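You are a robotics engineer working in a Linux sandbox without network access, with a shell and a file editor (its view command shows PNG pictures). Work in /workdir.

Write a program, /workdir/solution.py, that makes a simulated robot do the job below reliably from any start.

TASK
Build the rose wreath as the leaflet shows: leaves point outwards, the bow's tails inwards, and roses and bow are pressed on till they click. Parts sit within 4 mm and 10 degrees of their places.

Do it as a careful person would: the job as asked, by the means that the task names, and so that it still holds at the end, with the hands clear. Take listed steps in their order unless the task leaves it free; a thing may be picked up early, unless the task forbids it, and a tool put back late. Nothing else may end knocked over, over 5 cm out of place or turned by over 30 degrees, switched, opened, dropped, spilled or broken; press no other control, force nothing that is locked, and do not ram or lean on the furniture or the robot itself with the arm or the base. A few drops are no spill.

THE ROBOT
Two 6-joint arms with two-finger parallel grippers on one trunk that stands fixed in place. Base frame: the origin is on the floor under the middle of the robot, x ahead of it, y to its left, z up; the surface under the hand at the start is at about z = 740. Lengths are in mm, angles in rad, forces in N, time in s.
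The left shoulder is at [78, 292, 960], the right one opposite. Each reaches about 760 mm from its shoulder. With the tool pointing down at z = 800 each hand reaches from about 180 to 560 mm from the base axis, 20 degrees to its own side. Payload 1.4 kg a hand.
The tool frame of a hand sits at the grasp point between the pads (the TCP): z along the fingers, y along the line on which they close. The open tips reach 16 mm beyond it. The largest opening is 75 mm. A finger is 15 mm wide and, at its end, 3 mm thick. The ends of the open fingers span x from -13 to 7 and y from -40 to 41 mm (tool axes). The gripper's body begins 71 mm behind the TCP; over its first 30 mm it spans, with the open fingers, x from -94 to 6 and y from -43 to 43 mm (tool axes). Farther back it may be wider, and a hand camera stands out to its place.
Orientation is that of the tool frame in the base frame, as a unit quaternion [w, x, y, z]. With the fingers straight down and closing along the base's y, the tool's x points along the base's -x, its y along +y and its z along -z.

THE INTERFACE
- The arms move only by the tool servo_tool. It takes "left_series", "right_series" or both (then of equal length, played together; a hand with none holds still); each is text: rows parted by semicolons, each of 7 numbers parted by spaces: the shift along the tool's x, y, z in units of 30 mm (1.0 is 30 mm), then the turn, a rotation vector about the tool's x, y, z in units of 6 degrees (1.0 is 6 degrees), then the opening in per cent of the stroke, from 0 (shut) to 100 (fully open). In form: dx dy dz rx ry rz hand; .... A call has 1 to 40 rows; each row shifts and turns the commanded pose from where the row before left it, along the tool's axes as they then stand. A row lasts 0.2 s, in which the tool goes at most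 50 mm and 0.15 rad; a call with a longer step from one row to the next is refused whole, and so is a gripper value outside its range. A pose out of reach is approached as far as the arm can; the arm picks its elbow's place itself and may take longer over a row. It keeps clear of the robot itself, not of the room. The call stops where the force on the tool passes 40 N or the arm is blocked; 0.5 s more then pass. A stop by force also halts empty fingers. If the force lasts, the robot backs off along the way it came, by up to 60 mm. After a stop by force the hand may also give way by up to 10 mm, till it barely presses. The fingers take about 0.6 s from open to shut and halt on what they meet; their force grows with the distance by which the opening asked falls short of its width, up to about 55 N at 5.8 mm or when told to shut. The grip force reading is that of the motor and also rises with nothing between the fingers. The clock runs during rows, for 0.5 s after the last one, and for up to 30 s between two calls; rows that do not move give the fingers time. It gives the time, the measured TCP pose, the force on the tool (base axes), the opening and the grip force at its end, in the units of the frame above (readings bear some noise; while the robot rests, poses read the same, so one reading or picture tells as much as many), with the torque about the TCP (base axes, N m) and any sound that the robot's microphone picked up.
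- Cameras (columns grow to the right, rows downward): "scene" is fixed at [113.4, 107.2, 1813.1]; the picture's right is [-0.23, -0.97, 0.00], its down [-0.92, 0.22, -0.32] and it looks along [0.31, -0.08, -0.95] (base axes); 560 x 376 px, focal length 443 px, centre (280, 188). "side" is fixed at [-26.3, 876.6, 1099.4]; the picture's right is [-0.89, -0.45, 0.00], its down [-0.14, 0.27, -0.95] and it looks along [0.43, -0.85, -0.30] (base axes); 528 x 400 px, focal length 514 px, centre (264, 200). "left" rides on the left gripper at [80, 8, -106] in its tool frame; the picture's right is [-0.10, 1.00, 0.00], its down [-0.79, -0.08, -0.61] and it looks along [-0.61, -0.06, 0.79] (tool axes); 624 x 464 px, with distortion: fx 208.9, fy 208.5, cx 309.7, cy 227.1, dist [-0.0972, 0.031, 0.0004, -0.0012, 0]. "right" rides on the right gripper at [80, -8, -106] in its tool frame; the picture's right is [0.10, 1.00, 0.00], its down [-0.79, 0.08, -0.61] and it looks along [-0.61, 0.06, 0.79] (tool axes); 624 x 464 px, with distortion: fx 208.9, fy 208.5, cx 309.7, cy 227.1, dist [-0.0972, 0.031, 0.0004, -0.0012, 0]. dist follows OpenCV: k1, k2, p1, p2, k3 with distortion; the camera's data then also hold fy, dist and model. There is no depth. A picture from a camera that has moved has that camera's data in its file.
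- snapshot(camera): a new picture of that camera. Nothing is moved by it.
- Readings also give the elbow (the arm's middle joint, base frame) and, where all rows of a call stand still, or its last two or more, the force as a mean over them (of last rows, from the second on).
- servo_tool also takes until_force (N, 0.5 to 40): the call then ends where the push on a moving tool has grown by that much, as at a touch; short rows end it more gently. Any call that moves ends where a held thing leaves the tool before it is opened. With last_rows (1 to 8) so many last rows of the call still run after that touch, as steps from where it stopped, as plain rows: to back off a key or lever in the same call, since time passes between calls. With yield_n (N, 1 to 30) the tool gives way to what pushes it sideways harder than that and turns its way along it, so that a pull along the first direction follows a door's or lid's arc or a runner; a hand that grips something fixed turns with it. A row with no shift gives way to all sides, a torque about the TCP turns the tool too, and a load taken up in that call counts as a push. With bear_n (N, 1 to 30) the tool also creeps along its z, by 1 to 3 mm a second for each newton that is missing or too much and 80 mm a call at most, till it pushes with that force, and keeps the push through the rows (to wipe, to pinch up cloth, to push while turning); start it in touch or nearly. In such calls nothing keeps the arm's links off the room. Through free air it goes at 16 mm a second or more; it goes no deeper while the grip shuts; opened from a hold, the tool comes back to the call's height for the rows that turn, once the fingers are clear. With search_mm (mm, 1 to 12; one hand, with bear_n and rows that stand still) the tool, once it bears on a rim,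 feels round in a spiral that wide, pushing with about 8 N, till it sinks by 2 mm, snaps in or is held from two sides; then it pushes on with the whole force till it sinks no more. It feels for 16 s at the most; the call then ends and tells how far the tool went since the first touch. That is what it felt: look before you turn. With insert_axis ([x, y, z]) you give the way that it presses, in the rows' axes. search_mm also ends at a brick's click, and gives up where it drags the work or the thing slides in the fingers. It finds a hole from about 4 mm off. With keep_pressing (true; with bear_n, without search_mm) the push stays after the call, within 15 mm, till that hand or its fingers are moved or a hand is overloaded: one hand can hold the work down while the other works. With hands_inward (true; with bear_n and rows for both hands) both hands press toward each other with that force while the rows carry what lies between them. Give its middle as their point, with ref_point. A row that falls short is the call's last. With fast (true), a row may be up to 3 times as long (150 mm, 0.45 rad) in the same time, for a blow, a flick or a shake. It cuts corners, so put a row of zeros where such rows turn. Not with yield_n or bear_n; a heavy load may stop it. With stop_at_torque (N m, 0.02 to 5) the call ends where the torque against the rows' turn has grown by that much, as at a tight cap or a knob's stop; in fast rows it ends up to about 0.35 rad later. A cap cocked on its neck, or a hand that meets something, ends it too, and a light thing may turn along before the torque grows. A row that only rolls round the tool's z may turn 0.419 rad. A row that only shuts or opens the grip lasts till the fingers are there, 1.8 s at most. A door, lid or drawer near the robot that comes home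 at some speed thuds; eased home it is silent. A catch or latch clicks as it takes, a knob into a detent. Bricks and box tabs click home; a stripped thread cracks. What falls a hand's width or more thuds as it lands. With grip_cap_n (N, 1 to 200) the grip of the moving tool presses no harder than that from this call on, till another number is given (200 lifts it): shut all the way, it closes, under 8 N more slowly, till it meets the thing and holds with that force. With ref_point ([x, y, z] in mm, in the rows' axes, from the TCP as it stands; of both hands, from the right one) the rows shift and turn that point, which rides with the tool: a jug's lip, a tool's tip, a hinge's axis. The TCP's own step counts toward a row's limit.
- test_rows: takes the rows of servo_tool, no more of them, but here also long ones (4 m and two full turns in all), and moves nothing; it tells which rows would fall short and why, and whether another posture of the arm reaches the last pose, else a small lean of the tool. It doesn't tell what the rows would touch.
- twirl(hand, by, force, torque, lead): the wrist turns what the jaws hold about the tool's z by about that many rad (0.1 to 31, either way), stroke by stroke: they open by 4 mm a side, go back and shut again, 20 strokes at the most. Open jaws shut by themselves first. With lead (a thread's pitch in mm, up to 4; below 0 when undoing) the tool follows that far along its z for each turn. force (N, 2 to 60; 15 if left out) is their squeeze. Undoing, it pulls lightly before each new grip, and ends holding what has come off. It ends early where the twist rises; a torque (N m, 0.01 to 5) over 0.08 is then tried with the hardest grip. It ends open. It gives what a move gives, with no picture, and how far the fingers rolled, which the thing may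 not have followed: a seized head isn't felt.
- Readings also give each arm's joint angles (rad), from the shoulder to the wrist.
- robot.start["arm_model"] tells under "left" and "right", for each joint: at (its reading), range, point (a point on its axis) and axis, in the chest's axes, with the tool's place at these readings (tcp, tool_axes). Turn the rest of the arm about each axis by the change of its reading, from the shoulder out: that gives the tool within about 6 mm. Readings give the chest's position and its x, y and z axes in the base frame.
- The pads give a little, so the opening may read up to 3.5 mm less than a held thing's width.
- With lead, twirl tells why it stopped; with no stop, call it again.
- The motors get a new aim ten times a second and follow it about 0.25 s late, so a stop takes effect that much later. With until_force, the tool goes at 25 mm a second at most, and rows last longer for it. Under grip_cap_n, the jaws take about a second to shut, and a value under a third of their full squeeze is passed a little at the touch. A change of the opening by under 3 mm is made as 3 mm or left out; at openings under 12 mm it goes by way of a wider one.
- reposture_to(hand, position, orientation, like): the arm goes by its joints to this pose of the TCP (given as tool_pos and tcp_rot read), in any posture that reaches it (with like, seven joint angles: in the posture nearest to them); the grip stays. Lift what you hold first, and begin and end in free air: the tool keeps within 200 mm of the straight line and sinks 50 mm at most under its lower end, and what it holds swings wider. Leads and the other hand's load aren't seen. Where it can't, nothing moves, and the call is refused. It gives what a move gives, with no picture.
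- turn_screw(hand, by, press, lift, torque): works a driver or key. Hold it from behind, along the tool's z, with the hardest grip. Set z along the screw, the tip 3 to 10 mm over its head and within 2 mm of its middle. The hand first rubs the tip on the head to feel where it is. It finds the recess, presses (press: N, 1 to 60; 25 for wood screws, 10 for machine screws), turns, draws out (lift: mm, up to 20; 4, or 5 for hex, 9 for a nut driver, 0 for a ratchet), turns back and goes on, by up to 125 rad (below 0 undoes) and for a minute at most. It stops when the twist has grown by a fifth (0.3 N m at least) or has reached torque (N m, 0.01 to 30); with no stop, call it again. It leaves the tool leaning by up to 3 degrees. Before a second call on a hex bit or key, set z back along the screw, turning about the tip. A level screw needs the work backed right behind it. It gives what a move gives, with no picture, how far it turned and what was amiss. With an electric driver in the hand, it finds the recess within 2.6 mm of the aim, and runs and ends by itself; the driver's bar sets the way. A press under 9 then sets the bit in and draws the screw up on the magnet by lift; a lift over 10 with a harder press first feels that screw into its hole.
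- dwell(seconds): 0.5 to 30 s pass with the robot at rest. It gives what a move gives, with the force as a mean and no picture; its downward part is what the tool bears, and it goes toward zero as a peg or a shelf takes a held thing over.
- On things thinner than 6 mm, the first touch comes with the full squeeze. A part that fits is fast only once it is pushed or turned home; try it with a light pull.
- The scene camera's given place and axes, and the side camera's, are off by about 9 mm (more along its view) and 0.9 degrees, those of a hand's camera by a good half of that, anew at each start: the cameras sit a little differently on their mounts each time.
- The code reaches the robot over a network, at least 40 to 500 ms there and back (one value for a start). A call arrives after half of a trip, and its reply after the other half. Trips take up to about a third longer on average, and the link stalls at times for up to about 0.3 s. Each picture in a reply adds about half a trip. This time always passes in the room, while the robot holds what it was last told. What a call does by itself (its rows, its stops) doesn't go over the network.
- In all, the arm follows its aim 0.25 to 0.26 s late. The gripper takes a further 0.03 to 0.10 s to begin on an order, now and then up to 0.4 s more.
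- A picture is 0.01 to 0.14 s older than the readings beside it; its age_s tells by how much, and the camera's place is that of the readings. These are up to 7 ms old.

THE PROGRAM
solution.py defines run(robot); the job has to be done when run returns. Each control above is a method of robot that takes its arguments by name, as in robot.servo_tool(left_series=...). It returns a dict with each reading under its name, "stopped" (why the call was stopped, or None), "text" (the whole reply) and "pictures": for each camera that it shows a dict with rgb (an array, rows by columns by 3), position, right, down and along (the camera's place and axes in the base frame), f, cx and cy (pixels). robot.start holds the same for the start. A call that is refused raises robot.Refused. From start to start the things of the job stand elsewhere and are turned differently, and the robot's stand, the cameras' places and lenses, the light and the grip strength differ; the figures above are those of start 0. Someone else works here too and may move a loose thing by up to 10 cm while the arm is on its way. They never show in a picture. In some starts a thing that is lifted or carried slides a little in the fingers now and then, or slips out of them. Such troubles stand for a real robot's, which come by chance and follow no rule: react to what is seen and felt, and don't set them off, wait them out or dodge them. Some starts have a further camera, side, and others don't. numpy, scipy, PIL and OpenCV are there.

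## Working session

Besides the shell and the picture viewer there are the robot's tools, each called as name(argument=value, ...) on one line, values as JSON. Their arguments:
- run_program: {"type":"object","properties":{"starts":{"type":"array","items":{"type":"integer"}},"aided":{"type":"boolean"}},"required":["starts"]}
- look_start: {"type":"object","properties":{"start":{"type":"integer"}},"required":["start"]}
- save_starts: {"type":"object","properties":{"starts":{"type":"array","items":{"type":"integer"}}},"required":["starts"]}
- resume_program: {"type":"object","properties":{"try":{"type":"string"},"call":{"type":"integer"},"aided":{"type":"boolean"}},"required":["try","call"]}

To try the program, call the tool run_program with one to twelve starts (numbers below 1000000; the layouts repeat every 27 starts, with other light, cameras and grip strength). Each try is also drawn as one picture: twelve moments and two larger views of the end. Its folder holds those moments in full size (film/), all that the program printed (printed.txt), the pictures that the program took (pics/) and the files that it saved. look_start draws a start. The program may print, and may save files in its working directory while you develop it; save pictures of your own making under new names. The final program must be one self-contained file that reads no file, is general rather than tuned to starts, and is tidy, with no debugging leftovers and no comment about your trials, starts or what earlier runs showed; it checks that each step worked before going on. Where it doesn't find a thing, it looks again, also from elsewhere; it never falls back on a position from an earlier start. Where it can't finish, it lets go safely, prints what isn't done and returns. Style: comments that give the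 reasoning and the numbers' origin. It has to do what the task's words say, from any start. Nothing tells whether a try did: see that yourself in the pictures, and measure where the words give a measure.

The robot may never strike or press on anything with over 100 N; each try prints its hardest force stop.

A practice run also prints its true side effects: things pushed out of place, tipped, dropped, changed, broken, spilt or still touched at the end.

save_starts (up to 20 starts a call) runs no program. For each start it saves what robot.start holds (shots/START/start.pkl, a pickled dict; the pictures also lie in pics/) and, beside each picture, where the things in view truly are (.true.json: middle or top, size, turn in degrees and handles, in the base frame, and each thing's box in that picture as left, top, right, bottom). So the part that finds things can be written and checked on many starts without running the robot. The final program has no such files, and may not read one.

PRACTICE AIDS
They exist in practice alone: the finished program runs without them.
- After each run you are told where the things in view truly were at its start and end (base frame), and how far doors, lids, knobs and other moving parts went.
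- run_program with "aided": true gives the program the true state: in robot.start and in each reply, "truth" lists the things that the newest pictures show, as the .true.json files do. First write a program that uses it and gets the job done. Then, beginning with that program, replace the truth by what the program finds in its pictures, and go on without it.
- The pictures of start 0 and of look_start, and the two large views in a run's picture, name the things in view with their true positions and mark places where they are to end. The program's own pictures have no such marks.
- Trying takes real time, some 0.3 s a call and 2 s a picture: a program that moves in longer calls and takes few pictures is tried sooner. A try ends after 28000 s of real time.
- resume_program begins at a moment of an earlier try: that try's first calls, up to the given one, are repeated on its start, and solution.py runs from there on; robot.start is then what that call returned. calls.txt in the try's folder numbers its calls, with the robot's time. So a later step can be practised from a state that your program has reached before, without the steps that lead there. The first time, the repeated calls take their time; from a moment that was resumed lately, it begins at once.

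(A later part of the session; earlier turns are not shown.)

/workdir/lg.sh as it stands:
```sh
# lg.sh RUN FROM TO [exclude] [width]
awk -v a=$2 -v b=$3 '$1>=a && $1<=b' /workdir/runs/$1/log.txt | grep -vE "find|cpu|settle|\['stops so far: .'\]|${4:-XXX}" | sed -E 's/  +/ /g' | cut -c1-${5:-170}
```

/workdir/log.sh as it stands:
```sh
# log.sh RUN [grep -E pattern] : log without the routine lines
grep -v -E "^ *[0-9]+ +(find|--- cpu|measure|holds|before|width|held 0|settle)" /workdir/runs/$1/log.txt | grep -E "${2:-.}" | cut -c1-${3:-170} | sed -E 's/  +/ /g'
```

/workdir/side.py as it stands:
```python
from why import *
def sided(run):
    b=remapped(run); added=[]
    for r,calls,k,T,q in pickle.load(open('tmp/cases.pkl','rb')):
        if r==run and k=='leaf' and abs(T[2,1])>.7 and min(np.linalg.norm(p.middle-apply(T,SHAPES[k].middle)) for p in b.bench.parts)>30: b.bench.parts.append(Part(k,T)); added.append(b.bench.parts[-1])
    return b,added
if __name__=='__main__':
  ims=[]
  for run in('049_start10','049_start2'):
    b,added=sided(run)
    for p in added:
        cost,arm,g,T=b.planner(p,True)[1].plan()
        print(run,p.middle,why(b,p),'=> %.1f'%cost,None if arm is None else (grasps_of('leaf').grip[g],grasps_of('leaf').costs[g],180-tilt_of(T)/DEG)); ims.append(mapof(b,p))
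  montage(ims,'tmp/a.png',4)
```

```bash
cd /workdir && cat src/c_vision.py
```

```text
# ---------------------------------------------------------------- pictures

PAINTS = ("green", "red", "orange", "white")


def ramp(x, zero, one):
    return np.clip((x - zero) / (one - zero), 0, 1)


def camera_pose(picture):
    axes = np.array([picture["right"], picture["down"], picture["along"]]).T
    return pose(Rotation.from_matrix(axes).as_matrix(), picture["position"])


def sample(image, pixels):
    """An image's values between its pixels."""
    flat = np.reshape(pixels, (-1, 2)).astype(np.float32)
    width = min(max(len(flat), 1), 4096)
    padded = np.resize(flat, (len(flat) // width + 1, width, 2))
    values = cv2.remap(image, padded, None, cv2.INTER_LINEAR, borderMode=cv2.BORDER_REPLICATE)
    return values.reshape(-1, *image.shape[2:])[:len(flat)].reshape(np.shape(pixels)[:-1] + image.shape[2:]).astype(np.float32)


class View:
    """One picture, the pose of its camera, and how much each pixel looks like each material."""

    def __init__(self, picture, T=None, wood=(0.19, -0.33), board=0.63):
        self.picture, self.rgb = picture, picture["rgb"]
        self.size = np.array(self.rgb.shape[1::-1])
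        self.focal = np.array([picture["f"], picture.get("fy", picture["f"])])
        self.centre = np.array([picture["cx"], picture["cy"]])
        self.dist = np.array(picture.get("dist", [0] * 5), float)
        self.T = camera_pose(picture) if T is None else T
        self.hidden = np.zeros(self.rgb.shape[:2], np.uint8)
        # Log colour ratios do not change with brightness; the bare table top sets their zero, which removes the cast.
        log = np.log(cv2.GaussianBlur(self.rgb.astype(np.float32), (0, 0), 0.6) + 5)
        red, blue, light = log[..., 0] - log[..., 1], log[..., 2] - log[..., 1], log[..., 1]
        table = (red > 0.04) & (red < 0.4) & (red - blue > 0.3) & (blue > -0.75) & (light > 4.2)
        self.wood = (np.median(red[table]), np.median(blue[table])) if table.mean() > 0.03 else wood
        self.tint = (np.dstack([red - self.wood[0], blue - self.wood[1], light]) * 4096).astype(np.int16)
        self.board = board  # how much bluer than the table a board is
        self.paints = {}

    def like(self, names, pixels):
        """For each material named, how much these pixels look like it, from 0 to 1."""
        red, blue, light = np.moveaxis(sample(self.tint, pixels) / 4096, -1, 0)
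        rules = {
            "green": lambda: ramp(red + 0.45 * np.clip(blue, 0, 1), -0.12, -0.36),
            "orange": lambda: ramp(red, 0.15, 0.45) * ramp(blue, -0.1, -0.5),
            "red": lambda: ramp(red, 0.3, 0.7) * ramp(blue, -0.1, 0.15),
            "grey": lambda: ramp(blue, 0.12, 0.26) * ramp(np.abs(red + 0.2), 0.3, 0.17) * ramp(light, 3.3, 3.9),
            "white": lambda: rules["grey"]() * ramp(blue - red - self.board, -0.025, -0.07),
            "wood": lambda: ramp(np.hypot(red, blue), 0.22, 0.12),
            "table": lambda: ramp(np.hypot(red, blue), 0.16, 0.08),  # the same, for its sunny and shady parts alike, but strictly
            "brass": lambda: ramp(red - blue, -0.25, 0.3),
            # The rest only serve to find edges along a row of pixels.
            "black": lambda: -light,
            "greens": lambda: rules["green"]() * (1 + ramp(red, -0.7, -1.15)),  # a leaf's is deeper than an arc's
            "dark": lambda: ramp(light - light.max(-1, keepdims=True), -0.25, -0.7),
            "any": lambda: np.stack([(blue - red) / 0.16, light / 0.9, red / 0.5], -1)}
        return [rules[name]() for name in names]

    def board_tints(self, points):
        """How much bluer than the table the grey at these points is."""
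        pixels, seen = self.sees(points)
        red, blue, _ = sample(self.tint, pixels).T / 4096
        return (blue - red)[seen & (self.like(["grey"], pixels)[0] > 0.9)]

    def paint(self, name):
        """The same for the whole picture, from 0 to 255."""
        if name not in self.paints:
            self.paints[name] = (255 * self.like([name], np.indices(self.size).T)[0]).astype(np.uint8)
        return self.paints[name]

    def pixels(self, local):
        """Pixels of points given in the camera's own frame."""
        xy = local[..., :2] / np.maximum(local[..., 2:], 1.0)
        x, y = xy[..., 0], xy[..., 1]
        r2 = np.minimum(x * x + y * y, 6.0)
        k1, k2, p1, p2, _ = self.dist
        bent = xy * (1 + r2 * (k1 + k2 * r2))[..., None]
        bent += np.stack([2 * p1 * x * y + p2 * (r2 + 2 * x * x), p1 * (r2 + 2 * y * y) + 2 * p2 * x * y], -1)
        return bent * self.focal + self.centre

    def project(self, points):
        return self.pixels((np.asarray(points, float) - self.T[:3, 3]) @ self.T[:3, :3])

    def rays(self, pixels):
        K = np.array([[self.focal[0], 0, self.centre[0]], [0, self.focal[1], self.centre[1]], [0, 0, 1]])
        xy = cv2.undistortPointsIter(np.reshape(pixels, (-1, 1, 2)).astype(float), K, self.dist, None, None,
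                                     (cv2.TERM_CRITERIA_COUNT, 20, 0))[:, 0]
        return unit(np.c_[xy, np.ones(len(xy))] @ self.T[:3, :3].T)

    def on_plane(self, pixels, height):
        rays = self.rays(pixels)
        return self.T[:3, 3] + rays * ((height - self.T[2, 3]) / np.minimum(rays[:, 2:], -1e-3))

    def inside(self, pixels, border=2):
        return ((pixels > border) & (pixels < self.size - 1 - border)).all(-1)

    def shows(self, pixels, border=2):
        return self.inside(pixels, border) & (sample(self.hidden, pixels) == 0)

    def sees(self, points):
        """The pixels of points, and whether the picture shows them."""
        local = (np.asarray(points, np.float32) - self.T[:3, 3].astype(np.float32)) @ self.T[:3, :3].astype(np.float32)
        pixels = self.pixels(local)
        return pixels, self.shows(pixels) & (local[..., 2] > 20)

    def behind(self, things):
        """A copy in which these shapes, each with its pose, count as hidden."""
        view, cover = copy.copy(self), np.zeros_like(self.hidden)
        for shape, T in things:
            shape.draw(self, T, cover, value=255)
        view.hidden = self.hidden | cv2.dilate(cover, cv2.getStructuringElement(cv2.MORPH_ELLIPSE, (5, 5)))
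        return view


def thin(points, spacing):
    return points[np.unique(np.round(points / spacing), axis=0, return_index=True)[1]]


class Shape:
    """A rigid thing as triangle meshes, each of one material, from which its outline in any view follows."""

    def __init__(self, pieces, spacing=2.0):
        self.materials = sorted({material for material, _, _ in pieces})
        self.convex = len(pieces) == 1
        offsets = np.cumsum([0] + [len(points) for _, points, _ in pieces])
        self.vertices = np.vstack([points for _, points, _ in pieces]).astype(float)
        self.faces = np.vstack([np.array(faces) + offset for (_, _, faces), offset in zip(pieces, offsets)])
        self.face_material = np.concatenate([[self.materials.index(m)] * len(faces) for m, _, faces in pieces])
        self.inlaid = np.isin(np.array(self.materials)[self.face_material], ["brass", "dark"])  # always seen on top
        self.painted = np.isin(np.array(self.materials)[self.face_material], PAINTS)
        corners = self.vertices[self.faces]
        self.middles = corners.mean(1)
        crossed = np.cross(corners[:, 1] - corners[:, 0], corners[:, 2] - corners[:, 0])
        self.normals, self.areas = unit(crossed), np.linalg.norm(crossed, axis=1) / 2
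        sides = {}
        for face, triangle in enumerate(self.faces):
            for a, b in zip(triangle, np.roll(triangle, 1)):
                sides.setdefault((min(a, b), max(a, b)), []).append(face)
        marks = []  # points along every edge that can be an outline: an open border or a fold
        for (a, b), faces in sides.items():
            if len(faces) == 1 or self.normals[faces[0]] @ self.normals[faces[1]] < 0.9999:
                count = max(1, round(np.linalg.norm(self.vertices[a] - self.vertices[b]) / spacing))
                marks += [(a, b, (i + 0.5) / count, faces[0], faces[-1]) for i in range(count)]
        a, b, share, first, second = (np.array(column) for column in zip(*marks))
        along = self.vertices[b] - self.vertices[a]
        self.marks, self.mark_faces = self.vertices[a] + along * share[:, None], np.c_[first, second]
        self.tangents = unit(along)
        self.lengths = np.linalg.norm(along, axis=1) / np.maximum(1, np.round(np.linalg.norm(along, axis=1) / spacing))
        self.middle = (self.vertices.min(0) + self.vertices.max(0)) / 2

    def surface(self):
        """Points about 1.5 mm apart all over the faces."""
        points = [self.vertices]
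        for a, b, c in self.vertices[self.faces]:
            count = int(max(np.linalg.norm(b - a), np.linalg.norm(c - a))) + 1
            u, v = np.mgrid[:count + 1, :count + 1].reshape(2, -1, 1) / count
            points.append((a + u * (b - a) + v * (c - a))[(u + v)[:, 0] < 1.001])
        return thin(np.vstack(points), 1.5)

    def sparse(self):
        return thin(self.surface, 5.0)

    def size(self):
        return np.linalg.norm(self.sparse - self.middle, axis=1).mean()

    def corners(self):
        """The corners of the coloured faces, and from each the way into the thing."""
        corners = thin(self.vertices[np.unique(self.faces[self.painted])], 6)
        return corners, unit(np.array([self.surface[np.linalg.norm(self.surface - corner, axis=1) < 6].mean(0) - corner for corner in corners]))

    def spots(self):
        """For each coloured material, points spread evenly over its faces."""
        areas = self.areas * self.painted
        faces = np.searchsorted(np.cumsum(areas), (np.arange(70) + 0.5) / 70 * areas.sum())
        points = np.einsum("nk,nki->ni", np.random.default_rng(0).dirichlet([0.7] * 3, 70), self.vertices[self.faces[faces]])
        return {self.materials[m]: points[self.face_material[faces] == m] for m in np.unique(self.face_material[faces])}

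    def draw(self, view, T, image, corner=(0, 0), scale=1.0, value=None):
        """Paint the shape, far faces first; a pixel gets its material's number, counted from 1."""
        local = apply(inv(view.T) @ T, self.vertices)
        pixels = np.clip((view.pixels(local) - corner) * scale * 16, -1e5, 1e5).round().astype(np.int32)[self.faces]
        depth = np.linalg.norm(local, axis=1)[self.faces].mean(1)
        order = np.argsort(self.inlaid * 1000.0 - depth)
        for face in order[(local[:, 2] > 5)[self.faces[order]].all(1)]:
            cv2.fillConvexPoly(image, pixels[face], value or int(self.face_material[face]) + 1, cv2.LINE_8, 4)
        return image

    def outline(self, view, T):
        """Visible outline marks: their numbers, pixels, outward normals and materials."""
        to_camera = inv(view.T) @ T
        eye = inv(to_camera)[:3, 3]
        facing = (((eye - self.middles) * self.normals).sum(1) > 0)[self.mark_faces]
        chosen = np.flatnonzero((facing[:, 0] != facing[:, 1]) | (self.mark_faces[:, 0] == self.mark_faces[:, 1]))
        local = apply(to_camera, self.marks[chosen])
        pixels = view.pixels(local)
        seen = view.inside(pixels) & (local[:, 2] > 15)
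        chosen, local, pixels = chosen[seen], local[seen], pixels[seen]
        if not len(chosen):
            return chosen, pixels, pixels, chosen
        faces = self.mark_faces[chosen, 0]
        tangents = self.tangents[chosen]
        along = unit(view.pixels(local + 0.1 * tangents @ to_camera[:3, :3].T) - pixels)
        normals = along[:, ::-1] * [1, -1]
        inward = unit(self.middles[faces] - self.marks[chosen]) @ to_camera[:3, :3].T
        normals *= -np.sign(((view.pixels(local + 0.1 * inward) - pixels) * normals).sum(1))[:, None]
        materials = self.face_material[faces]
        if self.convex:
            return chosen, pixels, normals, materials
        corner, scale = pixels.min(0) - 4, 3.0
        image = self.draw(view, T, np.zeros(((pixels.max(0) + 4 - corner) * scale).astype(int)[::-1], np.uint8), corner, scale)
        inner, outer = (image[tuple(((pixels + step * normals - corner) * scale).round().astype(int).T[::-1])] for step in (-0.4, 1.0))
        seen = (inner == materials + 1) & (outer != inner)
        return chosen[seen], pixels[seen], normals[seen], materials[seen]


def find_edges(view, material, pixels, normals, reach):
    """Along each normal, the offset in pixels at which the material ends, and how clearly it does."""
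    steps = np.arange(-reach - 3, reach + 3.01, 0.5)
    lines = pixels[:, None] + steps[:, None] * normals[:, None]
    values, = view.like([{"white": "any", "green": "greens"}.get(material, material)], lines)  # white hardly differs from a board
    total = np.cumsum(np.concatenate([0 * values[:, :1], values], 1), 1)
    inner, outer = (total[:, 6:-7] - total[:, :-13]) / 6, (total[:, 13:] - total[:, 7:-6]) / 6
    drop = inner - outer if values.ndim == 2 else np.minimum(np.linalg.norm(inner - outer, axis=2), 1.2) * 0.8
    best = np.argmax(drop * np.exp(-0.5 * (steps[6:-6] / reach) ** 2), 1)
    rows = np.arange(len(best))
    offset, clear = steps[6:-6][best], drop[rows, best]
    # The exact edge is where the colours just inside and just outside are mixed half and half.
    across = np.arange(-2.5, 2.51, 0.5)
    for _ in range(2):
        colours = sample(view.rgb, pixels[:, None] + (offset[:, None] + across)[..., None] * normals[:, None])
        outside, deep, near = colours[:, -3:].mean(1), colours[:, :3].mean(1), colours[:, 2:5].mean(1)
        inside = np.where((((near - outside) ** 2 - (deep - outside) ** 2).sum(1) > 0)[:, None], near, deep)  # a stem is only two pixels wide
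        contrast = ((inside - outside) ** 2).sum(1)
        mix = ((colours - outside[:, None]) * (inside - outside)[:, None]).sum(2) / np.maximum(contrast, 1)[:, None]
        offset = offset + np.clip(np.clip(mix[:, 2:-2], -0.1, 1.1).sum(1) * 0.5 - 1.75, -1, 1)
    found = pixels + offset[:, None] * normals
    free = view.shows(found, 3) & view.shows(pixels)
    return offset, ramp(clear, 0.2, 0.55) * ramp(np.sqrt(contrast), 6, 25) * free, free


def match(view, shape, T, reach):
    """Compare a shape's outline with a picture.

    Gives for each mark its place, the gradient (pixels per mm) of its move along the normal, the offset to the
    edge found, that edge's clearness, the mark's length in pixels and whether nothing hides it."""
    chosen, pixels, normals, materials = shape.outline(view, T)
    offsets, clear, free = np.zeros(len(chosen)), np.zeros(len(chosen)), np.zeros(len(chosen), bool)
    for number in np.unique(materials):
        own = materials == number
        offsets[own], clear[own], free[own] = find_edges(view, shape.materials[number], pixels[own], normals[own], reach)
    points = apply(T, shape.marks[chosen])
    moves = (view.project(points + 0.05 * np.eye(3)[:, None]) - pixels) / 0.05
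    lengths = np.linalg.norm(np.einsum("kni,nk->ni", moves, shape.tangents[chosen] @ T[:3, :3].T), axis=1) * shape.lengths[chosen]
    return points, (moves * normals).sum(2).T, offsets, clear, lengths, free


class Guess:
    """A shape's pose while it is being fitted, with the covariance of its move about a pivot away from the expected pose."""

    def __init__(self, shape, T, spread, views=(), pivot=None, trust=None, expected=None):
        self.shape, self.T, self.stiffness = shape, T, np.linalg.inv(spread)
        self.expected = T if expected is None else expected
        self.pivot = apply(T, shape.middle) if pivot is None else pivot
        self.views, self.trust = [copy.copy(view) for view in views], trust
        self.met, self.shown = np.zeros((2, len(views)))  # outline in each picture, in pixels: on an edge, and in all

    @property
    def surprise(self):
        """How far it lies from the expected pose, in standard deviations."""
        move = twist(self.expected, self.T, self.pivot)
        return np.sqrt(move @ self.stiffness @ move)

    @property
    def share(self):
        return self.met.sum() / max(self.shown.sum(), 10)

    @property
    def best_share(self):
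        """The same in the picture that shows the most of it; others may show it edge on, or against its own colour."""
        return self.met.max() / max(self.shown[self.met.argmax()], 10)


def fit(guesses, reaches, doubts=(), ties=()):
    """Move shapes till their outlines lie on the edges in their pictures, which all have in the same order.

    With doubts, one covariance for each picture, the cameras move too.  A tie is the numbers of two shapes with the same
    pivot, a frame on each and the covariance of the one in the other.  Gives what the pictures tell of the moves."""
    cameras = [Guess(None, view.T, doubt, pivot=view.T[:3, 3]) for view, doubt in zip(guesses[0].views, doubts)]
    unknowns = guesses + cameras
    places = np.arange(6 * len(unknowns)).reshape(-1, 6)
    for reach in reaches:
        told, g = np.zeros((places.size, places.size)), np.zeros(places.size)
        for own, guess in zip(places, guesses):
            for number, view in enumerate(guess.views):
                points, moves, offsets, clear, lengths, free = match(view, guess.shape, guess.T, reach)
                lengths = np.minimum(lengths, 6) * (guess.trust(apply(inv(guess.T), points)) if guess.trust else 1)
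                J, where = np.c_[moves, np.cross(points - guess.pivot, moves)], own
                if cameras:
                    J, where = np.c_[J, -moves, np.cross(moves, points - cameras[number].pivot)], np.r_[own, places[len(guesses) + number]]
                # Marks within some 20 pixels of each other err alike, hence the small weight of one pixel's length.
                weights = 0.05 * lengths * clear / ((reach / 4) ** 2 + offsets ** 2)
                told[np.ix_(where, where)] += J.T @ (J * weights[:, None])
                g[where] += J.T @ (weights * offsets)
                guess.met[number], guess.shown[number] = lengths * clear @ np.exp(-0.5 * offsets ** 2), lengths @ free
        for i, j, first, second, play in ties:
            A, B, pivot = guesses[i].T @ first, guesses[j].T @ second, guesses[i].pivot
            weight, J = np.linalg.inv(freedoms(A, pivot) @ play @ freedoms(A, pivot).T), np.zeros((6, places.size))
            J[:, places[i]], J[:, places[j]] = np.eye(6), -np.eye(6)
            told, g = told + J.T @ weight @ J, g + J.T @ weight @ twist(A, B, pivot)
        g += np.concatenate([each.stiffness @ twist(each.T, each.expected, each.pivot) for each in unknowns])
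        for each, move in zip(unknowns, np.linalg.solve(told + block_diag(*(each.stiffness for each in unknowns)), g)[places]):
            each.T = nudge(each.T, move, each.pivot)
        for guess in guesses:
            for view, camera in zip(guess.views, cameras):
                view.T = camera.T
    return told


def loose(shift, turn):
    """A covariance from the spreads of shift and turn, each one number or three."""
    return np.diag(np.r_[np.ones(3) * shift, np.ones(3) * turn] ** 2)
```

```bash
cd /workdir && export OMP_NUM_THREADS=1 && cat raw.py; python3 raw.py 051_start3 792,469,470,439 2
```

```text
from seen import *
ims=[]
for c in sys.argv[2].split(','):
    p=picture(sys.argv[1],int(c)); im=gamma(bgr(p['rgb']),.8); ims.append(cv2.rotate(im,cv2.ROTATE_180) if 'dist' in p else im)
montage(ims,'tmp/a.png',min(len(ims),int(sys.argv[3]) if len(sys.argv)>3 else 2),labels=sys.argv[2].split(','))
```

View /workdir/tmp/a.png

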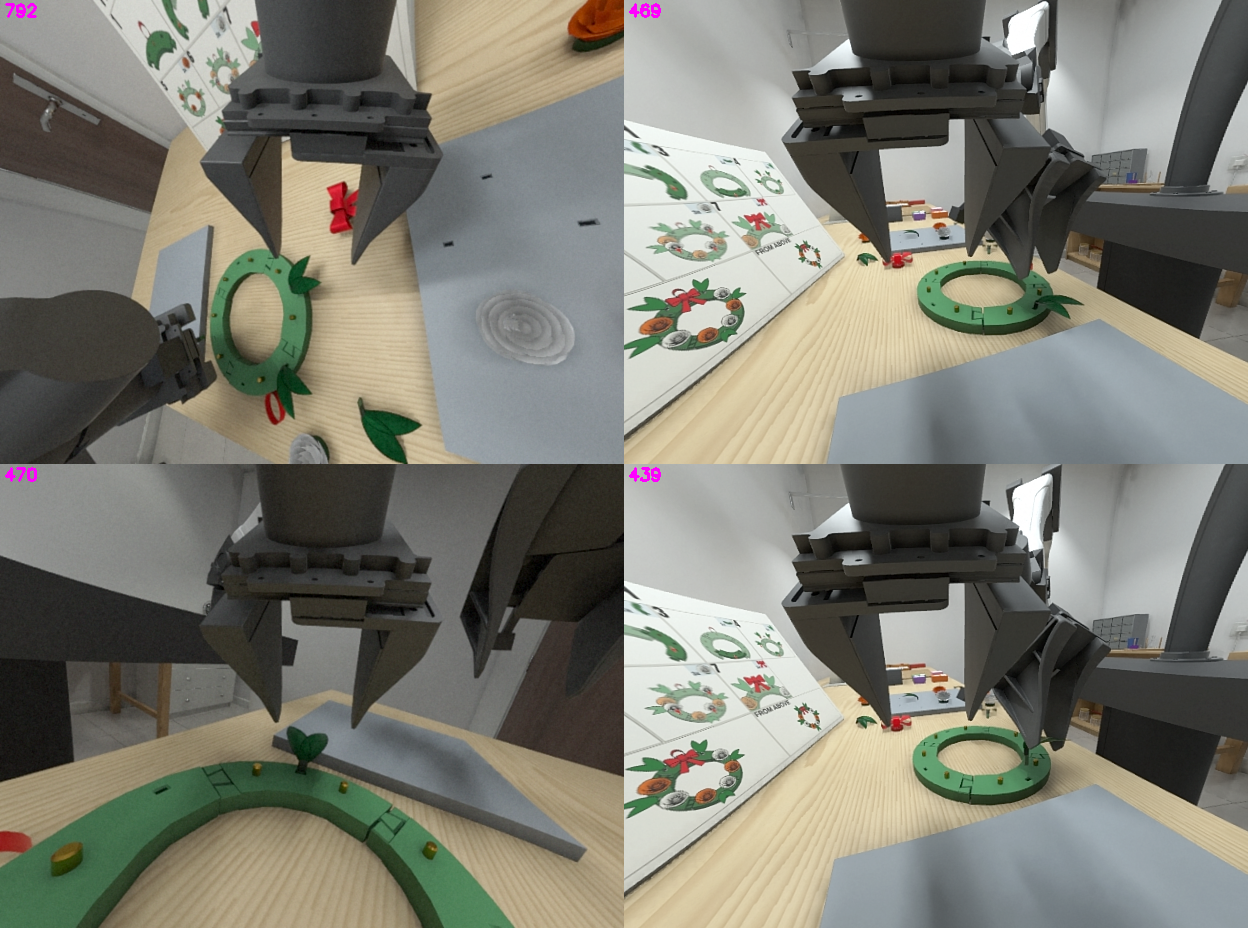

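```bash
cd /workdir && export OMP_NUM_THREADS=1 && ./log.sh 051_start7 "FETCH|push|plan|SETBACK|BRING" 150 | awk '$1>=880 && $1<=1300' | head -50; python3 seen.py 051_start7 150 925-990,1100-1110 4 -
```

```text
 881 FETCH leaf [ 554.2 -234.1 756.6] tilt 34
 886 plan 2.5 right grip 0 cost 0.2 lean 56 room 0.19 at [ 554.3 -234.4 754.6]
 901 BRING 0.1 seat (2, -1) [401.4 37.5 781.3] lean 23 room 0.48
 927 FETCH leaf [ 638.9 -189.1 741.3] tilt 35
 932 push 5.4 instead of inf right [ 650.6 -210.3 745.2] [14.6 20.3 0. ] [ 0.5 0.1 -0.9]
 948 FETCH leaf [ 646.4 -179. 740.8] tilt 34
 953 push 9.5 instead of inf right [ 655.4 -212.5 744.9] [10.8 22.6 0. ] [ 0.5 0.1 -0.9]
 971 FETCH leaf [ 641.9 -176. 742.9] tilt 33
 976 push 4.3 instead of inf right [ 651.2 -211.3 746.3] [18. 17.4 0. ] [ 0.6 0.1 -0.8]
 990 FETCH leaf [ 643.5 -180.4 742.6] tilt 34
 995 SETBACK no grasp for the leaf
 995 FETCH leaf [ 644.8 -110.9 741.6] tilt 33
 999 plan 15.9 right grip 0 cost 2.2 lean 42 room 0.15 at [ 643.2 -110.5 741.5]
1013 BRING 12.9 seat None [ 554.8 -239.1 773. ] lean 43 room 0.43
1021 FETCH leaf [ 556.6 -234. 756.7] tilt 34
1026 plan 11.8 right grip 0 cost 0.2 lean 2 room 0.24 at [ 558.8 -235.8 754. ]
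1037 BRING 11.6 seat None [ 558.6 -243.7 775. ] lean 4 room 0.23
1049 FETCH leaf [ 556.7 -235.2 758.7] tilt 34
1053 plan 11.6 right grip 0 cost 0.1 lean 3 room 0.21 at [ 556.5 -235.5 756.4]
1069 BRING 12.4 seat None [ 554.3 -246.6 772.3] lean 6 room 0.21
1077 FETCH leaf [ 554.8 -236.8 758. ] tilt 34
1082 plan 11.6 right grip 0 cost 0.1 lean 3 room 0.25 at [ 554.8 -235.4 756.4]
1091 BRING 12.4 seat None [ 554.6 -247.5 772.7] lean 4 room 0.25
1101 FETCH leaf [ 635.9 -187.9 742.1] tilt 33
1105 push 4.4 instead of inf right [ 655.8 -213.9 745.9] [19.6 51.4 0. ] [ 0.6 0.1 -0.8]
1129 FETCH leaf [ 651.6 -150.3 742.4] tilt 33
1140 SETBACK no grasp for the leaf
1140 FETCH leaf [ 556.1 -236.4 757. ] tilt 34
1144 plan 13.5 right grip 0 cost 0.6 lean 41 room 0.26 at [ 555.9 -236.2 754.1]
1155 BRING 11.6 seat None [ 671.2 -137.2 761. ] lean 41 room 0.17
1164 FETCH leaf [378.3 -49.1 741.6] tilt 34
1169 plan 10.8 left grip 0 cost 0.2 lean 4 room 0.24 at [376.9 -48.8 740.9]
1188 BRING 5.2 seat None [518.2 313.5 776.4] lean 3 room 0.38
1196 FETCH leaf [517.9 302.5 756.6] tilt 34
1201 plan 1.0 left grip 0 cost 0.6 lean 25 room 0.35 at [516.8 303.7 754.3]
1216 BRING 0.2 seat (1, -1) [484.5 172.8 782.5] lean 7 room 0.29
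1246 FETCH leaf [ 636.7 -187.8 742.4] tilt 33
1251 push 3.9 instead of inf right [ 660.9 -214.2 746.8] [-1.8 55. 0. ] [ 0.5 0.5 -0.7]
1275 FETCH leaf [ 635.6 -147.3 742.7] tilt 34
1280 SETBACK no grasp for the leaf
1280 FETCH leaf [ 688.7 -129.6 745.6] tilt 34
1284 plan 6.6 right grip 0 cost 0.2 lean 40 room 0.10 at [ 688.9 -122. 742.4]
1296 BRING 5.4 seat None [360.4 -76.7 759.7] lean 42 room 0.58
```

View /workdir/tmp/seen.png

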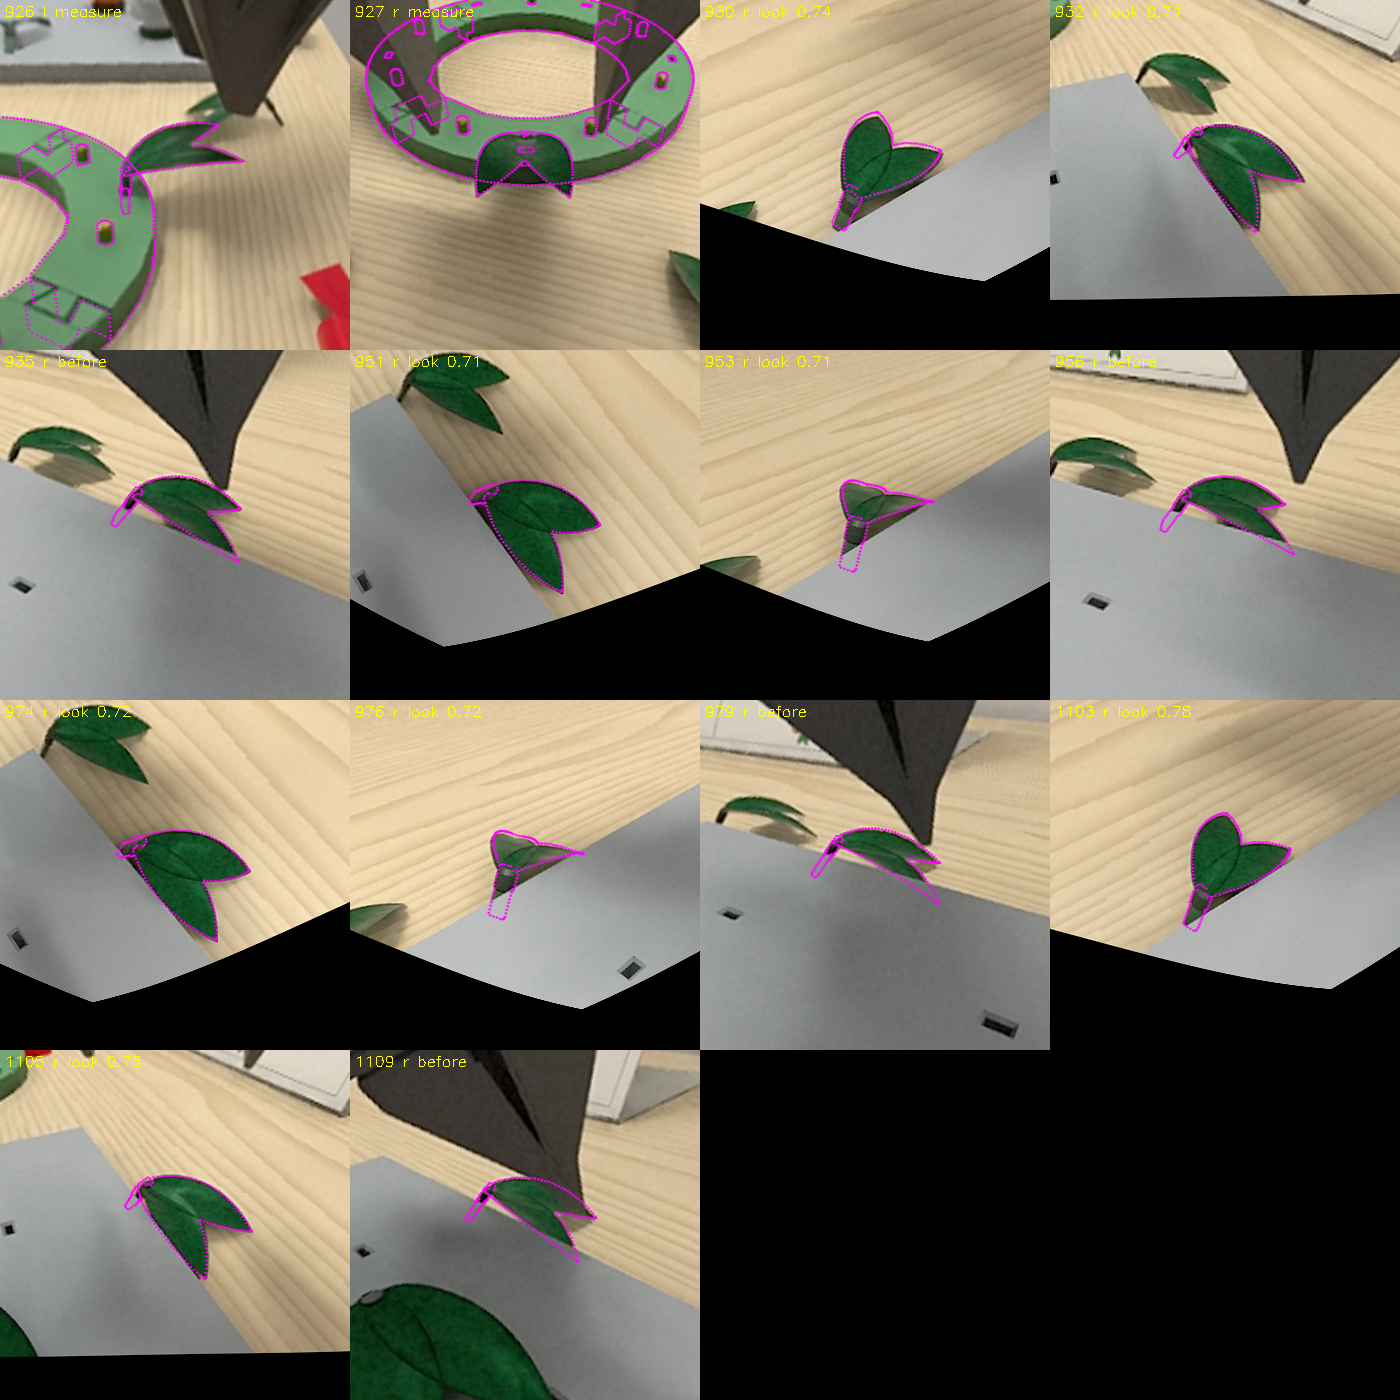

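```bash
cd /workdir && export OMP_NUM_THREADS=1 && sed -n '1105,1130p' runs/051_start7/calls.txt | cut -c1-260; ./lg.sh 051_start7 1105 1129 XXX 200; grep -n "settle" runs/051_start7/log.txt | awk -F: '{print $2}' | awk '$1>1105 && $1<1130' | cut -c1-150; ls runs/051_start7 | head -30
```

```text
1105 1700.0 s snapshot
1106 1702.8 s servo_tool
1107 1705.6 s servo_tool
1108 1706.8 s servo_tool
1109 1706.9 s snapshot
1110 1708.5 s servo_tool
1111 1709.9 s servo_tool
1112 1711.3 s servo_tool
1113 1712.7 s servo_tool
1114 1714.0 s servo_tool
1115 1715.4 s servo_tool
1116 1717.2 s servo_tool
1117 1718.6 s servo_tool
1118 1720.0 s servo_tool
1119 1721.4 s servo_tool
1120 1722.8 s servo_tool
1121 1724.2 s servo_tool
1122 1725.6 s servo_tool
1123 1727.0 s servo_tool
1124 1728.4 s servo_tool
1125 1729.8 s servo_tool
1126 1731.2 s servo_tool
1127 1732.4 s servo_tool
1128 1737.4 s servo_tool
1129 1739.3 s servo_tool
1130 1741.1 s servo_tool
1105 push 4.4 instead of inf right [ 655.8 -213.9 745.9] [19.6 51.4 0. ] [ 0.6 0.1 -0.8]
1109 before [ 0.6 -0.1 -0. ] [83.] [164.] 0.55
1129 FETCH leaf [ 651.6 -150.3 742.4] tilt 33
1122       settle [-0.  1. -0.  7. -1.  1.] [  5. -10.   6.  25.   3.  -4.] [ 0.5 -0.2 -0.9]
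1123       settle [-0.  1. -2.  8.  1.  1.] [ 5. 14.  4. 27.  6. -4.] [-0.4 -0.4  1. ]
1124       settle [-0.  1. -1.  7.  1.  1.] [ 5. 14. -9. 26.  6. -4.] [-3.2 -0.5  0.6]
1125       settle [-0.  1. -1.  7.  1.  1.] [ 5. 14. -9. 26.  6. -4.] [-1.9 -0.6  0.8]
calls.txt
film
film.png
log.txt
marks.pkl
pics
printed.txt
solution.py
state1013.pkl
state1021.pkl
state1037.pkl
state1049.pkl
state1069.pkl
state1077.pkl
state1091.pkl
state1101.pkl
state1129.pkl
state1140.pkl
state115.pkl
state1155.pkl
state1164.pkl
state1188.pkl
state1196.pkl
state1216.pkl
state1246.pkl
state1275.pkl
state128.pkl
state1280.pkl
state1296.pkl
state1303.pkl
```

```bash
cd /workdir && cat exps/push_x.py hard.py pushes.py; cat src/fa_find.py
```

```text
def build(self):
    self.wreath.choose_site(); checkpoint(self)
    for part in list(self.bench.parts):
        if part.kind not in ('leaf','plain','looped') or slotted(part.shape,part.T): continue
        for _ in range(4):
            try:
                planner=self.planner(part,True)[1]; cost,arm,grasp,T=planner.plan()
                if _==0 and arm and grasps_of(part.kind).costs[grasp]<2: break
                self.bench.inspect(part); planner=self.planner(part,True)[1]; cost,arm,grasp,T=planner.plan()
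                say('PART',part.kind,part.middle,'tilt %.0f yaw %.0f'%(tilt_of(part.T)/DEG,heading_of(part.T)/DEG),'plan %.1f'%cost,arm and grasps_of(part.kind).costs[grasp])
                if _==3 or arm and grasps_of(part.kind).costs[grasp]<2: break
                outlook,*push=planner.push()
                say("  push %.1f" % outlook, *([push[0].side, apply(push[1], [0, 0, 16]), push[2], push[1][:3, 2]] if push[0] else []))
                if not push[0]: break
                self.push(part,*push)
            except Trouble as t:
                say('SETBACK',t)
                if part not in self.bench.parts: part=self.bench.parts[-1]
Builder.build=build; STOP=lambda b:True
from side import *
def cases():
    for run,xys in (('048_start5',[[586,-241]]),('049_start6',[[492,-25],[671,-28]]),('049_start7',[[637,-190],[644,-111]]),('049_start4',[[654,365],[734,-132]]),('049_start10',[[215,-173],[223,-261],[573,-129]]),('049_start2',[[536,-80]]),
            ('050_start7',[[644,-263]]),('050_start10',[[222,-143]]),('050_start4',[[682,-145]]),('050_start2',[[520,-50]]),('050_start21',[[524,-289]])):
        b=sided(run)[0] if run<'050' else last_state(run)
        for xy in xys: yield run,b,min(b.bench.parts,key=lambda p:np.linalg.norm(p.middle[:2]-xy))
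if __name__=='__main__':
  for run,b,p in cases():
    pl=b.planner(p,True)[1]; t=time.time(); cost,arm,g,T=pl.plan(); G=pl.grasps; more=''
    if arm:
        c,_,U,seat=pl.deliver(arm,np.array([g]),G.held[[g]],np.zeros(1)); more='g%d/%.1f lean %.0f -> %s up %s'%(G.grip[g],G.costs[g],180-tilt_of(T)/DEG,seat,(U@inv(G.held[g].astype(float)))[2,:3])
    print(run[4:],p.middle.round(),'T%.0f'%(tilt_of(p.T)/DEG),'%.1f (%.1fs)'%(cost,time.time()-t),more or why(b,p))
from hard import *
ims=[]
for run,b,p in cases():
    pl=b.planner(p,True)[1]; t1=time.time(); cost,arm,T,move=pl.push(); im=mapof(b,p,80)
    print(run[4:],p.middle.round(),'push %.1f (%.1fs)'%(cost,time.time()-t1),*([] if arm is None else [arm.side,apply(T,[0,0,16]),move,T[:3,2],'room %.2f'%arm.room(T)]),flush=True)
    if arm:
        f=lambda X:tuple(((p.middle[:2]-X[:2])*330/160+165).astype(int)[::-1].tolist())
        for X in apply(T,TIPS): cv2.circle(im,f(X),1,(255,255,255),-1)
        cv2.arrowedLine(im,f(apply(T,[0,0,16])),f(apply(T,[0,0,16])+move),(255,255,255),1)
        s=min(pl.strokes(),key=lambda s:np.linalg.norm(s[1]-move)+np.linalg.norm(s[0][:2]-apply(T,[0,0,16])[:2]))
        for X in apply(s[3]@p.T,p.shape.sparse): cv2.circle(im,f(X),1,(255,0,255),-1)
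    ims.append(im)
montage(ims,'tmp/a.png',4)
# ---------------------------------------------------------------- finding the parts

ARCS, ROSES = ("looped", "plain"), ("orange", "white")
NAMES = {"looped": "looped arc", "plain": "plain arc", "leaf": "leaf", "orange": "orange rose", "white": "white rose", "bow": "bow"}
FOUND, SURE = 0.53, 0.63  # qualities of a find: the right part and pose get 0.55 to 0.9, anything else less
STOCK = {"looped": 1, "plain": 3, "bow": 1, "orange": 3, "white": 3, "leaf": 5}
# The tilts, in degrees about its x and y, in which a part stays on a flat top or (the leaf, upright) in a slot.
RESTS = {"looped": [(0, 0)], "plain": [(0, 0)], "bow": [(0, 0)], "leaf": [(0, 34), (0, 34), (0, 0), (61, 1), (-61, 1), (0, -167)],
         **dict.fromkeys(ROSES, [(0, 0), (0, 64), (0, 180)])}


def slotted(shape, T):
    """Only a slot keeps a leaf upright."""
    return (shape is SHAPES["leaf"]) & (T[..., 2, 2] > 0.98)


def resting(shape, R, places, ground):
    """Poses with these turns, their middles over these places, lowered onto the ground."""
    T = stack(R, at_height(places, 0)) @ pose(None, -shape.middle)
    world = spread_out(T, shape.sparse)
    T[:, 2, 3] += np.where(slotted(shape, T), ground.under(T[:, :3, 3]) - T[:, 2, 3], (ground.under(world) - world[..., 2]).max(1))
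    return T


def best_views(views, point, count):
    """The pictures that show a point largest, and from different sides."""
    views = [view for view in views if view.sees(point + circle(12, 0, 4))[1].all()]
    offsets = np.array([view.T[:3, 3] - point for view in views]).reshape(-1, 3)
    worth, chosen = np.array([view.focal[0] for view in views]) / np.linalg.norm(offsets, axis=1), []
    for _ in range(min(count, len(views))):
        chosen.append(worth.argmax())
        worth *= ramp(np.linalg.norm(unit(offsets) - unit(offsets[chosen[-1]]), axis=1), -0.2, 0.7)
        worth[chosen] = 0
    return [views[i] for i in chosen]


def cover(shape, views, point, blur):
    """A function that rates many poses at once, in pictures blurred by so many mm.

    Half is for the shape lying on its colours, and half for their ending where it does, in twelve directions."""
    (corners, inward), ways, layers = shape.corners, circle(1, 0)[:, :2].astype(np.float32), []
    for view in views:
        scale = view.focal[0] / np.linalg.norm(view.T[:3, 3] - point)
        either = np.max([view.paint(name) for name in shape.spots], 0)
        # One piece of a thing may hide another, so any of its colours counts for something; hidden pixels tell nothing.
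        images = [either] + [cv2.addWeighted(either, 0.6, view.paint(name), 0.4, 0) for name in shape.spots]
        images = [cv2.GaussianBlur(np.where(view.hidden, np.uint8(110), image), (0, 0), max(0.3, blur * scale)) for image in images]
        layers.append((view, images, ways * ((1 + blur) * scale + 0.7)))

    def score(T):
        total = 0
        for view, (either, *images), steps in layers:
            local = inv(view.T) @ T
            total += sum(sample(image, view.pixels(spread_out(local, points))).sum(1) for image, points in zip(images, shape.spots.values())) / 70
            pixels = view.pixels(spread_out(local, corners)).astype(np.float32)
            last = (ways @ pixels.transpose(0, 2, 1)).argmax(2)
            ends = np.take_along_axis(pixels, last[..., None], 1)
            within = view.pixels((corners + (3 + blur) * inward)[last] @ local[:, :3, :3].transpose(0, 2, 1) + local[:, None, :3, 3])
            total += (np.maximum(sample(either, ends - steps), sample(either, within)) - sample(either, ends + steps)).mean(1)
        return total / (2 * 255 * len(views))

    return score


def fitted(shape, T, views):
    """A guess fitted from a rough pose, with its quality: how well edges and colours bear it out, from 0 to 1."""
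    guess = Guess(shape, T, loose(3, 3 / shape.size), views)
    fit([guess], (6, 4, 3, 2, 2), [loose(0.7, 0.002)] * len(views))
    covers = [cover(shape, [view], guess.pivot, 0)(guess.T[None])[0] for view in guess.views]
    sights = unit(apply(inv(guess.T), np.array([view.T[:3, 3] for view in views])) - shape.middle)
    weights = (np.abs(sights @ shape.normals.T) @ shape.areas) ** 2  # a picture that shows a blade edge on tells little
    guess.quality = np.sqrt(max(weights @ covers / weights.sum(), 0) * (weights @ guess.met) / max(weights @ guess.shown, 10 * weights.mean()))
    return guess


def search(kinds, point, reach, views, ground, hints=()):
    """The part that best explains the pictures near a point: its quality from 0 to 1, its kind and its pose.

    Random poses are scored by the colours under them, the best are bred for a few rounds, and the last ones are fitted."""
    rng, shape, count = np.random.default_rng(1), SHAPES[kinds[-1]], 6000
    tilts = at_height(rng.choice(RESTS[kinds[0]], count) * DEG, 0)
    leans = rng.normal(size=(count, 3)) * rng.choice([0, 0, 0.2, 0.3 if kinds[0] in ARCS else 0.8], (count, 1))
    R = Rotation.from_rotvec(np.outer(rng.uniform(0, 2 * np.pi, count), UP)) * Rotation.from_rotvec(leans) * Rotation.from_rotvec(tilts)
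    T = resting(shape, R.as_matrix(), point[:2] + rng.uniform(-reach, reach, (count, 2)), ground)
    keys = np.array([[0, 0, 0], [0, 0, 30]]) if kinds[0] in ROSES else thin(shape.sparse, 30)
    for step, kept in ((3.5, 40), (2.8, 28), (2.2, 20), (1.7, 14), (1.3, 10), (1, 8), (0, 6)):
        scores = cover(shape, views, point, 0.7 * step)(T)
        lowered = resting(shape, T[:, :3, :3], spread_out(T, shape.middle[None])[:, 0, :2], ground)
        scores -= np.minimum(0.008 * np.abs(T - lowered)[:, 2, 3], 0.04 if kinds[0] == "leaf" else 0.2)
        places, tilts, best = spread_out(T, keys), tilt_of(T), []
        for _ in range(kept):
            best.append(scores.argmax())
            # The survivors are to differ from each other, in their tilts too.
            scores -= np.linalg.norm(places - places[best[-1]], axis=2).mean(1) < 9
            scores -= (np.abs(tilts - tilts[best[-1]]) < 0.5) * (0.2 if kinds[0] in ROSES else 0.02)
        T = T[best]
        if step:
            moves = rng.normal(size=(kept, 50, 6)) * step * np.r_[1, 1, 0.7, np.array([0.8, 0.8, 1.2]) / shape.size]
            moves[:, 0] = 0
            middles = spread_out(T, shape.middle[None])
            R = Rotation.from_rotvec(moves[..., 3:].reshape(-1, 3)).as_matrix().reshape(kept, -1, 3, 3) @ T[:, None, :3, :3]
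            T = stack(R, middles + moves[..., :3]).reshape(-1, 4, 4) @ pose(None, -shape.middle)
            if kinds[0] in ARCS:  # an arc may also slide along its ring
                T = T @ stack(Rotation.from_rotvec(np.outer(rng.permutation(moves[..., 0].ravel()) / 35 * moves.any(2).ravel(), UP)).as_matrix(), 0 * UP)
    scores, found = cover(shape, views, point, 0)(T), {}
    for kind in kinds:
        guesses = [fitted(SHAPES[kind], start, views[:4]) for start in [*T[scores > scores.max() - (0.08 if kind in ARCS else 0.25)], *hints]]
        guesses.append(fitted(SHAPES[kind], max(guesses, key=lambda guess: guess.quality).T, views[:4]))
        found[kind] = max(guesses, key=lambda guess: guess.quality)
        search.last = [(round(float(g.quality), 2), kind[0], round(np.nan_to_num(tilt_of(g.T)) / DEG)) for g in guesses]  #DEV
    # Two kinds of arc differ only in pegs, slots and loop: the right one has more of its outline on edges.
    kind = max(found, key=lambda kind: found[kind].met.sum())
    sideways = kind == "leaf" and abs(found[kind].T[2, 1]) > 0.7  # from above, such a leaf is little more than a line
    return max(guess.quality for guess in found.values()) + 0.1 * sideways, kind, found[kind].T


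class Colours:
    """For each spot of the table, how well the pictures agree that something of each colour lies on it."""

    def __init__(self, views, ground):
        self.spots = grid(np.arange(130, 860, 5), np.arange(-700, 760, 5)).reshape(146, -1, 2)
        level = ground.under(self.spots)
        points = np.array([np.dstack([self.spots, np.minimum(level, BOARD_TOP) + height]) for height in (7, 14, 21)])
        totals, weights = np.zeros(points.shape[:3] + (len(PAINTS),)), np.full(points.shape[:3], 0.15)
        for view in views:
            pixels, seen = view.sees(points)
            rays = points - view.T[:3, 3]
            seen &= ground.table[ground.cells(points + rays * (TABLE - 15 - points[..., 2:]) / rays[..., 2:])]  # the floor's colours mislead
            weight = seen * view.focal[0] / np.linalg.norm(rays, axis=3)
            totals += weight[..., None] * sample(np.dstack([view.paint(name) for name in PAINTS]), pixels) / 255
            weights += weight
        self.maps = ramp((totals / weights[..., None]).max(0), 0.2, 1) * ((level < BOARD_TOP + 10) & ground.table[ground.cells(self.spots)])[..., None]

    def erase(self, points, radius):
        near = np.zeros(self.spots.shape[:2], np.uint8)
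        for x, y in ((points[:, :2] - self.spots[0, 0]) / 5).round().astype(int).tolist():
            cv2.circle(near, (y, x), round(radius / 5), 1, -1)
        self.maps[near > 0] = 0

    def peak(self, paint, size):
        heat = cv2.GaussianBlur(self.maps[..., PAINTS.index(paint)], (0, 0), size / 5)
        return heat.max(), self.spots[np.unravel_index(heat.argmax(), heat.shape)]


def table_top(views, boards, spots):
    """Which of some spots lie within the table's edges.  The floor may look much like it, but not just like it."""
    points, votes, weights = np.dstack([spots, np.full(spots.shape[:2], TABLE)]), 0, 0.05
    for view in views:
        pixels, seen = view.sees(points)
        weight = seen * unit(view.T[:3, 3] - points)[..., 2] ** 2
        votes, weights = votes + weight * view.like(["table"], pixels)[0], weights + weight
    bare = np.uint8(votes / weights > 0.65)
    for place in boards:
        bare |= (np.abs((spots - place[:2]) @ rot_z(place[2])[:2, :2]) < BOARD_HALF + 5).all(2)
    _, labels, sizes, _ = cv2.connectedComponentsWithStats(cv2.morphologyEx(bare, cv2.MORPH_OPEN, np.ones((3, 3))), connectivity=4)
    corners = cv2.boxPoints(cv2.minAreaRect(cv2.findNonZero(np.uint8(labels == 1 + sizes[1:, -1].argmax()))))
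    return cv2.fillConvexPoly(0 * bare, corners.round().astype(int), 1)


def map_table(views, boards):
    """The heights of the boards and of all tall things: whatever no picture sees the bare top through."""
    ground = Heights().including([(BOARD, lying(place)) for place in boards])
    step, levels = 5, np.arange(0, 330, 15)
    spots = ground.CORNER + ground.CELL * np.moveaxis(np.indices(ground.SIZE // step), 0, 2) * step
    points = np.array([np.dstack([spots, np.full(spots.shape[:2], TABLE + level)]) for level in levels], np.float32)
    empty, table = np.zeros(points.shape[:3], np.uint8), table_top(views, boards, spots)
    for view in views:
        bare = np.uint8(255) * (view.paint("wood") > 128)
        for place in boards:
            BOARD.draw(view, lying(place), bare, value=255)
        pixels, seen = view.sees(points)
        empty += seen & (sample(cv2.erode(bare, np.ones((3, 3))), pixels) > 128)
    tall = np.cumprod(empty == 0, 0).sum(0).astype(np.float32) * levels[1] * table
    tall[spots[..., 0] < boards[:, 0].min() - BOARD_HALF[0] - 40] = 0
    # The parts' own blobs are lower and narrower than this; they are found and mapped one by one.
    tall = cv2.morphologyEx(tall * (tall > 50), cv2.MORPH_OPEN, np.ones((3, 3)))
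    # Wood-coloured print lets a picture see through a thing, so dents are filled.
    tall = cv2.dilate(np.where(tall > 0, cv2.morphologyEx(tall, cv2.MORPH_CLOSE, np.ones((1, 25))), 0), np.ones((3, 3)))
    # The parts lie within 130 mm of the boards, and may be moved by 100 more; what lies farther off is not touched.
    reach = np.ptp(boards[:, :2], axis=0) / 2 + BOARD_HALF + 230
    table &= (np.abs(spots - boards[:, :2].mean(0)) < reach).all(2)
    spread = [cv2.resize(image, tuple(ground.SIZE[::-1]), interpolation=cv2.INTER_NEAREST) for image in (tall, table)]
    return Heights(np.maximum(ground.top, TABLE + spread[0]).astype(np.float32), spread[1] > 0)


def find_parts(views, ground, known, missing, closer, add):
    """Look in the pictures for the missing parts, beside the known things; the big ones come first.

    known and missing give the present lists, closer takes near pictures of a point, and add notes a find."""
    colours, doubts = Colours([view.behind(known()) for view in views], ground), []

    def identify(kinds, point, pictures, least):
        things = [(shape, T) for shape, T in known() if np.linalg.norm(apply(T, shape.middle) - point) < 190]
        if len(pictures) < 2:
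            return FOUND / 2
        pictures = [view.behind(things) for view in pictures]
        quality, kind, T = search(kinds, point, 35 if kinds is ARCS else 16, pictures, ground.including(things))
        say("  find", kind, point[:2], "heat %.2f quality %.2f" % (heat, quality), "close" * (least == FOUND), getattr(search, "last", 0))  #DEV
        mark(pictures * (least == FOUND), "find %.2f" % quality, (kind, T))  #DEV
        if quality > least and kind in missing():
            add(kind, T)
        return quality

    for kinds, paint, size in ((ARCS, "green", 20), (["bow"], "red", 12), (["orange"], "orange", 11), (["white"], "white", 11), (["leaf"], "green", 10)):
        left = copy.deepcopy(colours)
        for _ in range(sum(kind in kinds for kind in missing()) + 5):
            for shape, T in known():
                left.erase(apply(T, shape.sparse), 8)
            heat, spot = left.peak(paint, size)
            if heat < (0.12 if kinds is not ARCS else 0.3) or not set(kinds) & set(missing()):
                break
            point = np.r_[spot, ground.under(spot) + 13]
            left.erase(point[None], 2 * size)
            doubts.append((identify(kinds, point, best_views(views, point, 5), SURE) + 0.3 * heat, kinds, point))
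    for promise, kinds, point in sorted(doubts, key=lambda doubt: -doubt[0] - (doubt[1] is ARCS)):
        explained = any(np.linalg.norm(apply(T, shape.sparse)[:, :2] - point[:2], axis=1).min() < 8 for shape, T in known())
        if promise > 0.32 and not explained and set(kinds) & set(missing()):
            with contextlib.suppress(Trouble):
                identify(kinds, point, closer(point, 3), FOUND)
```

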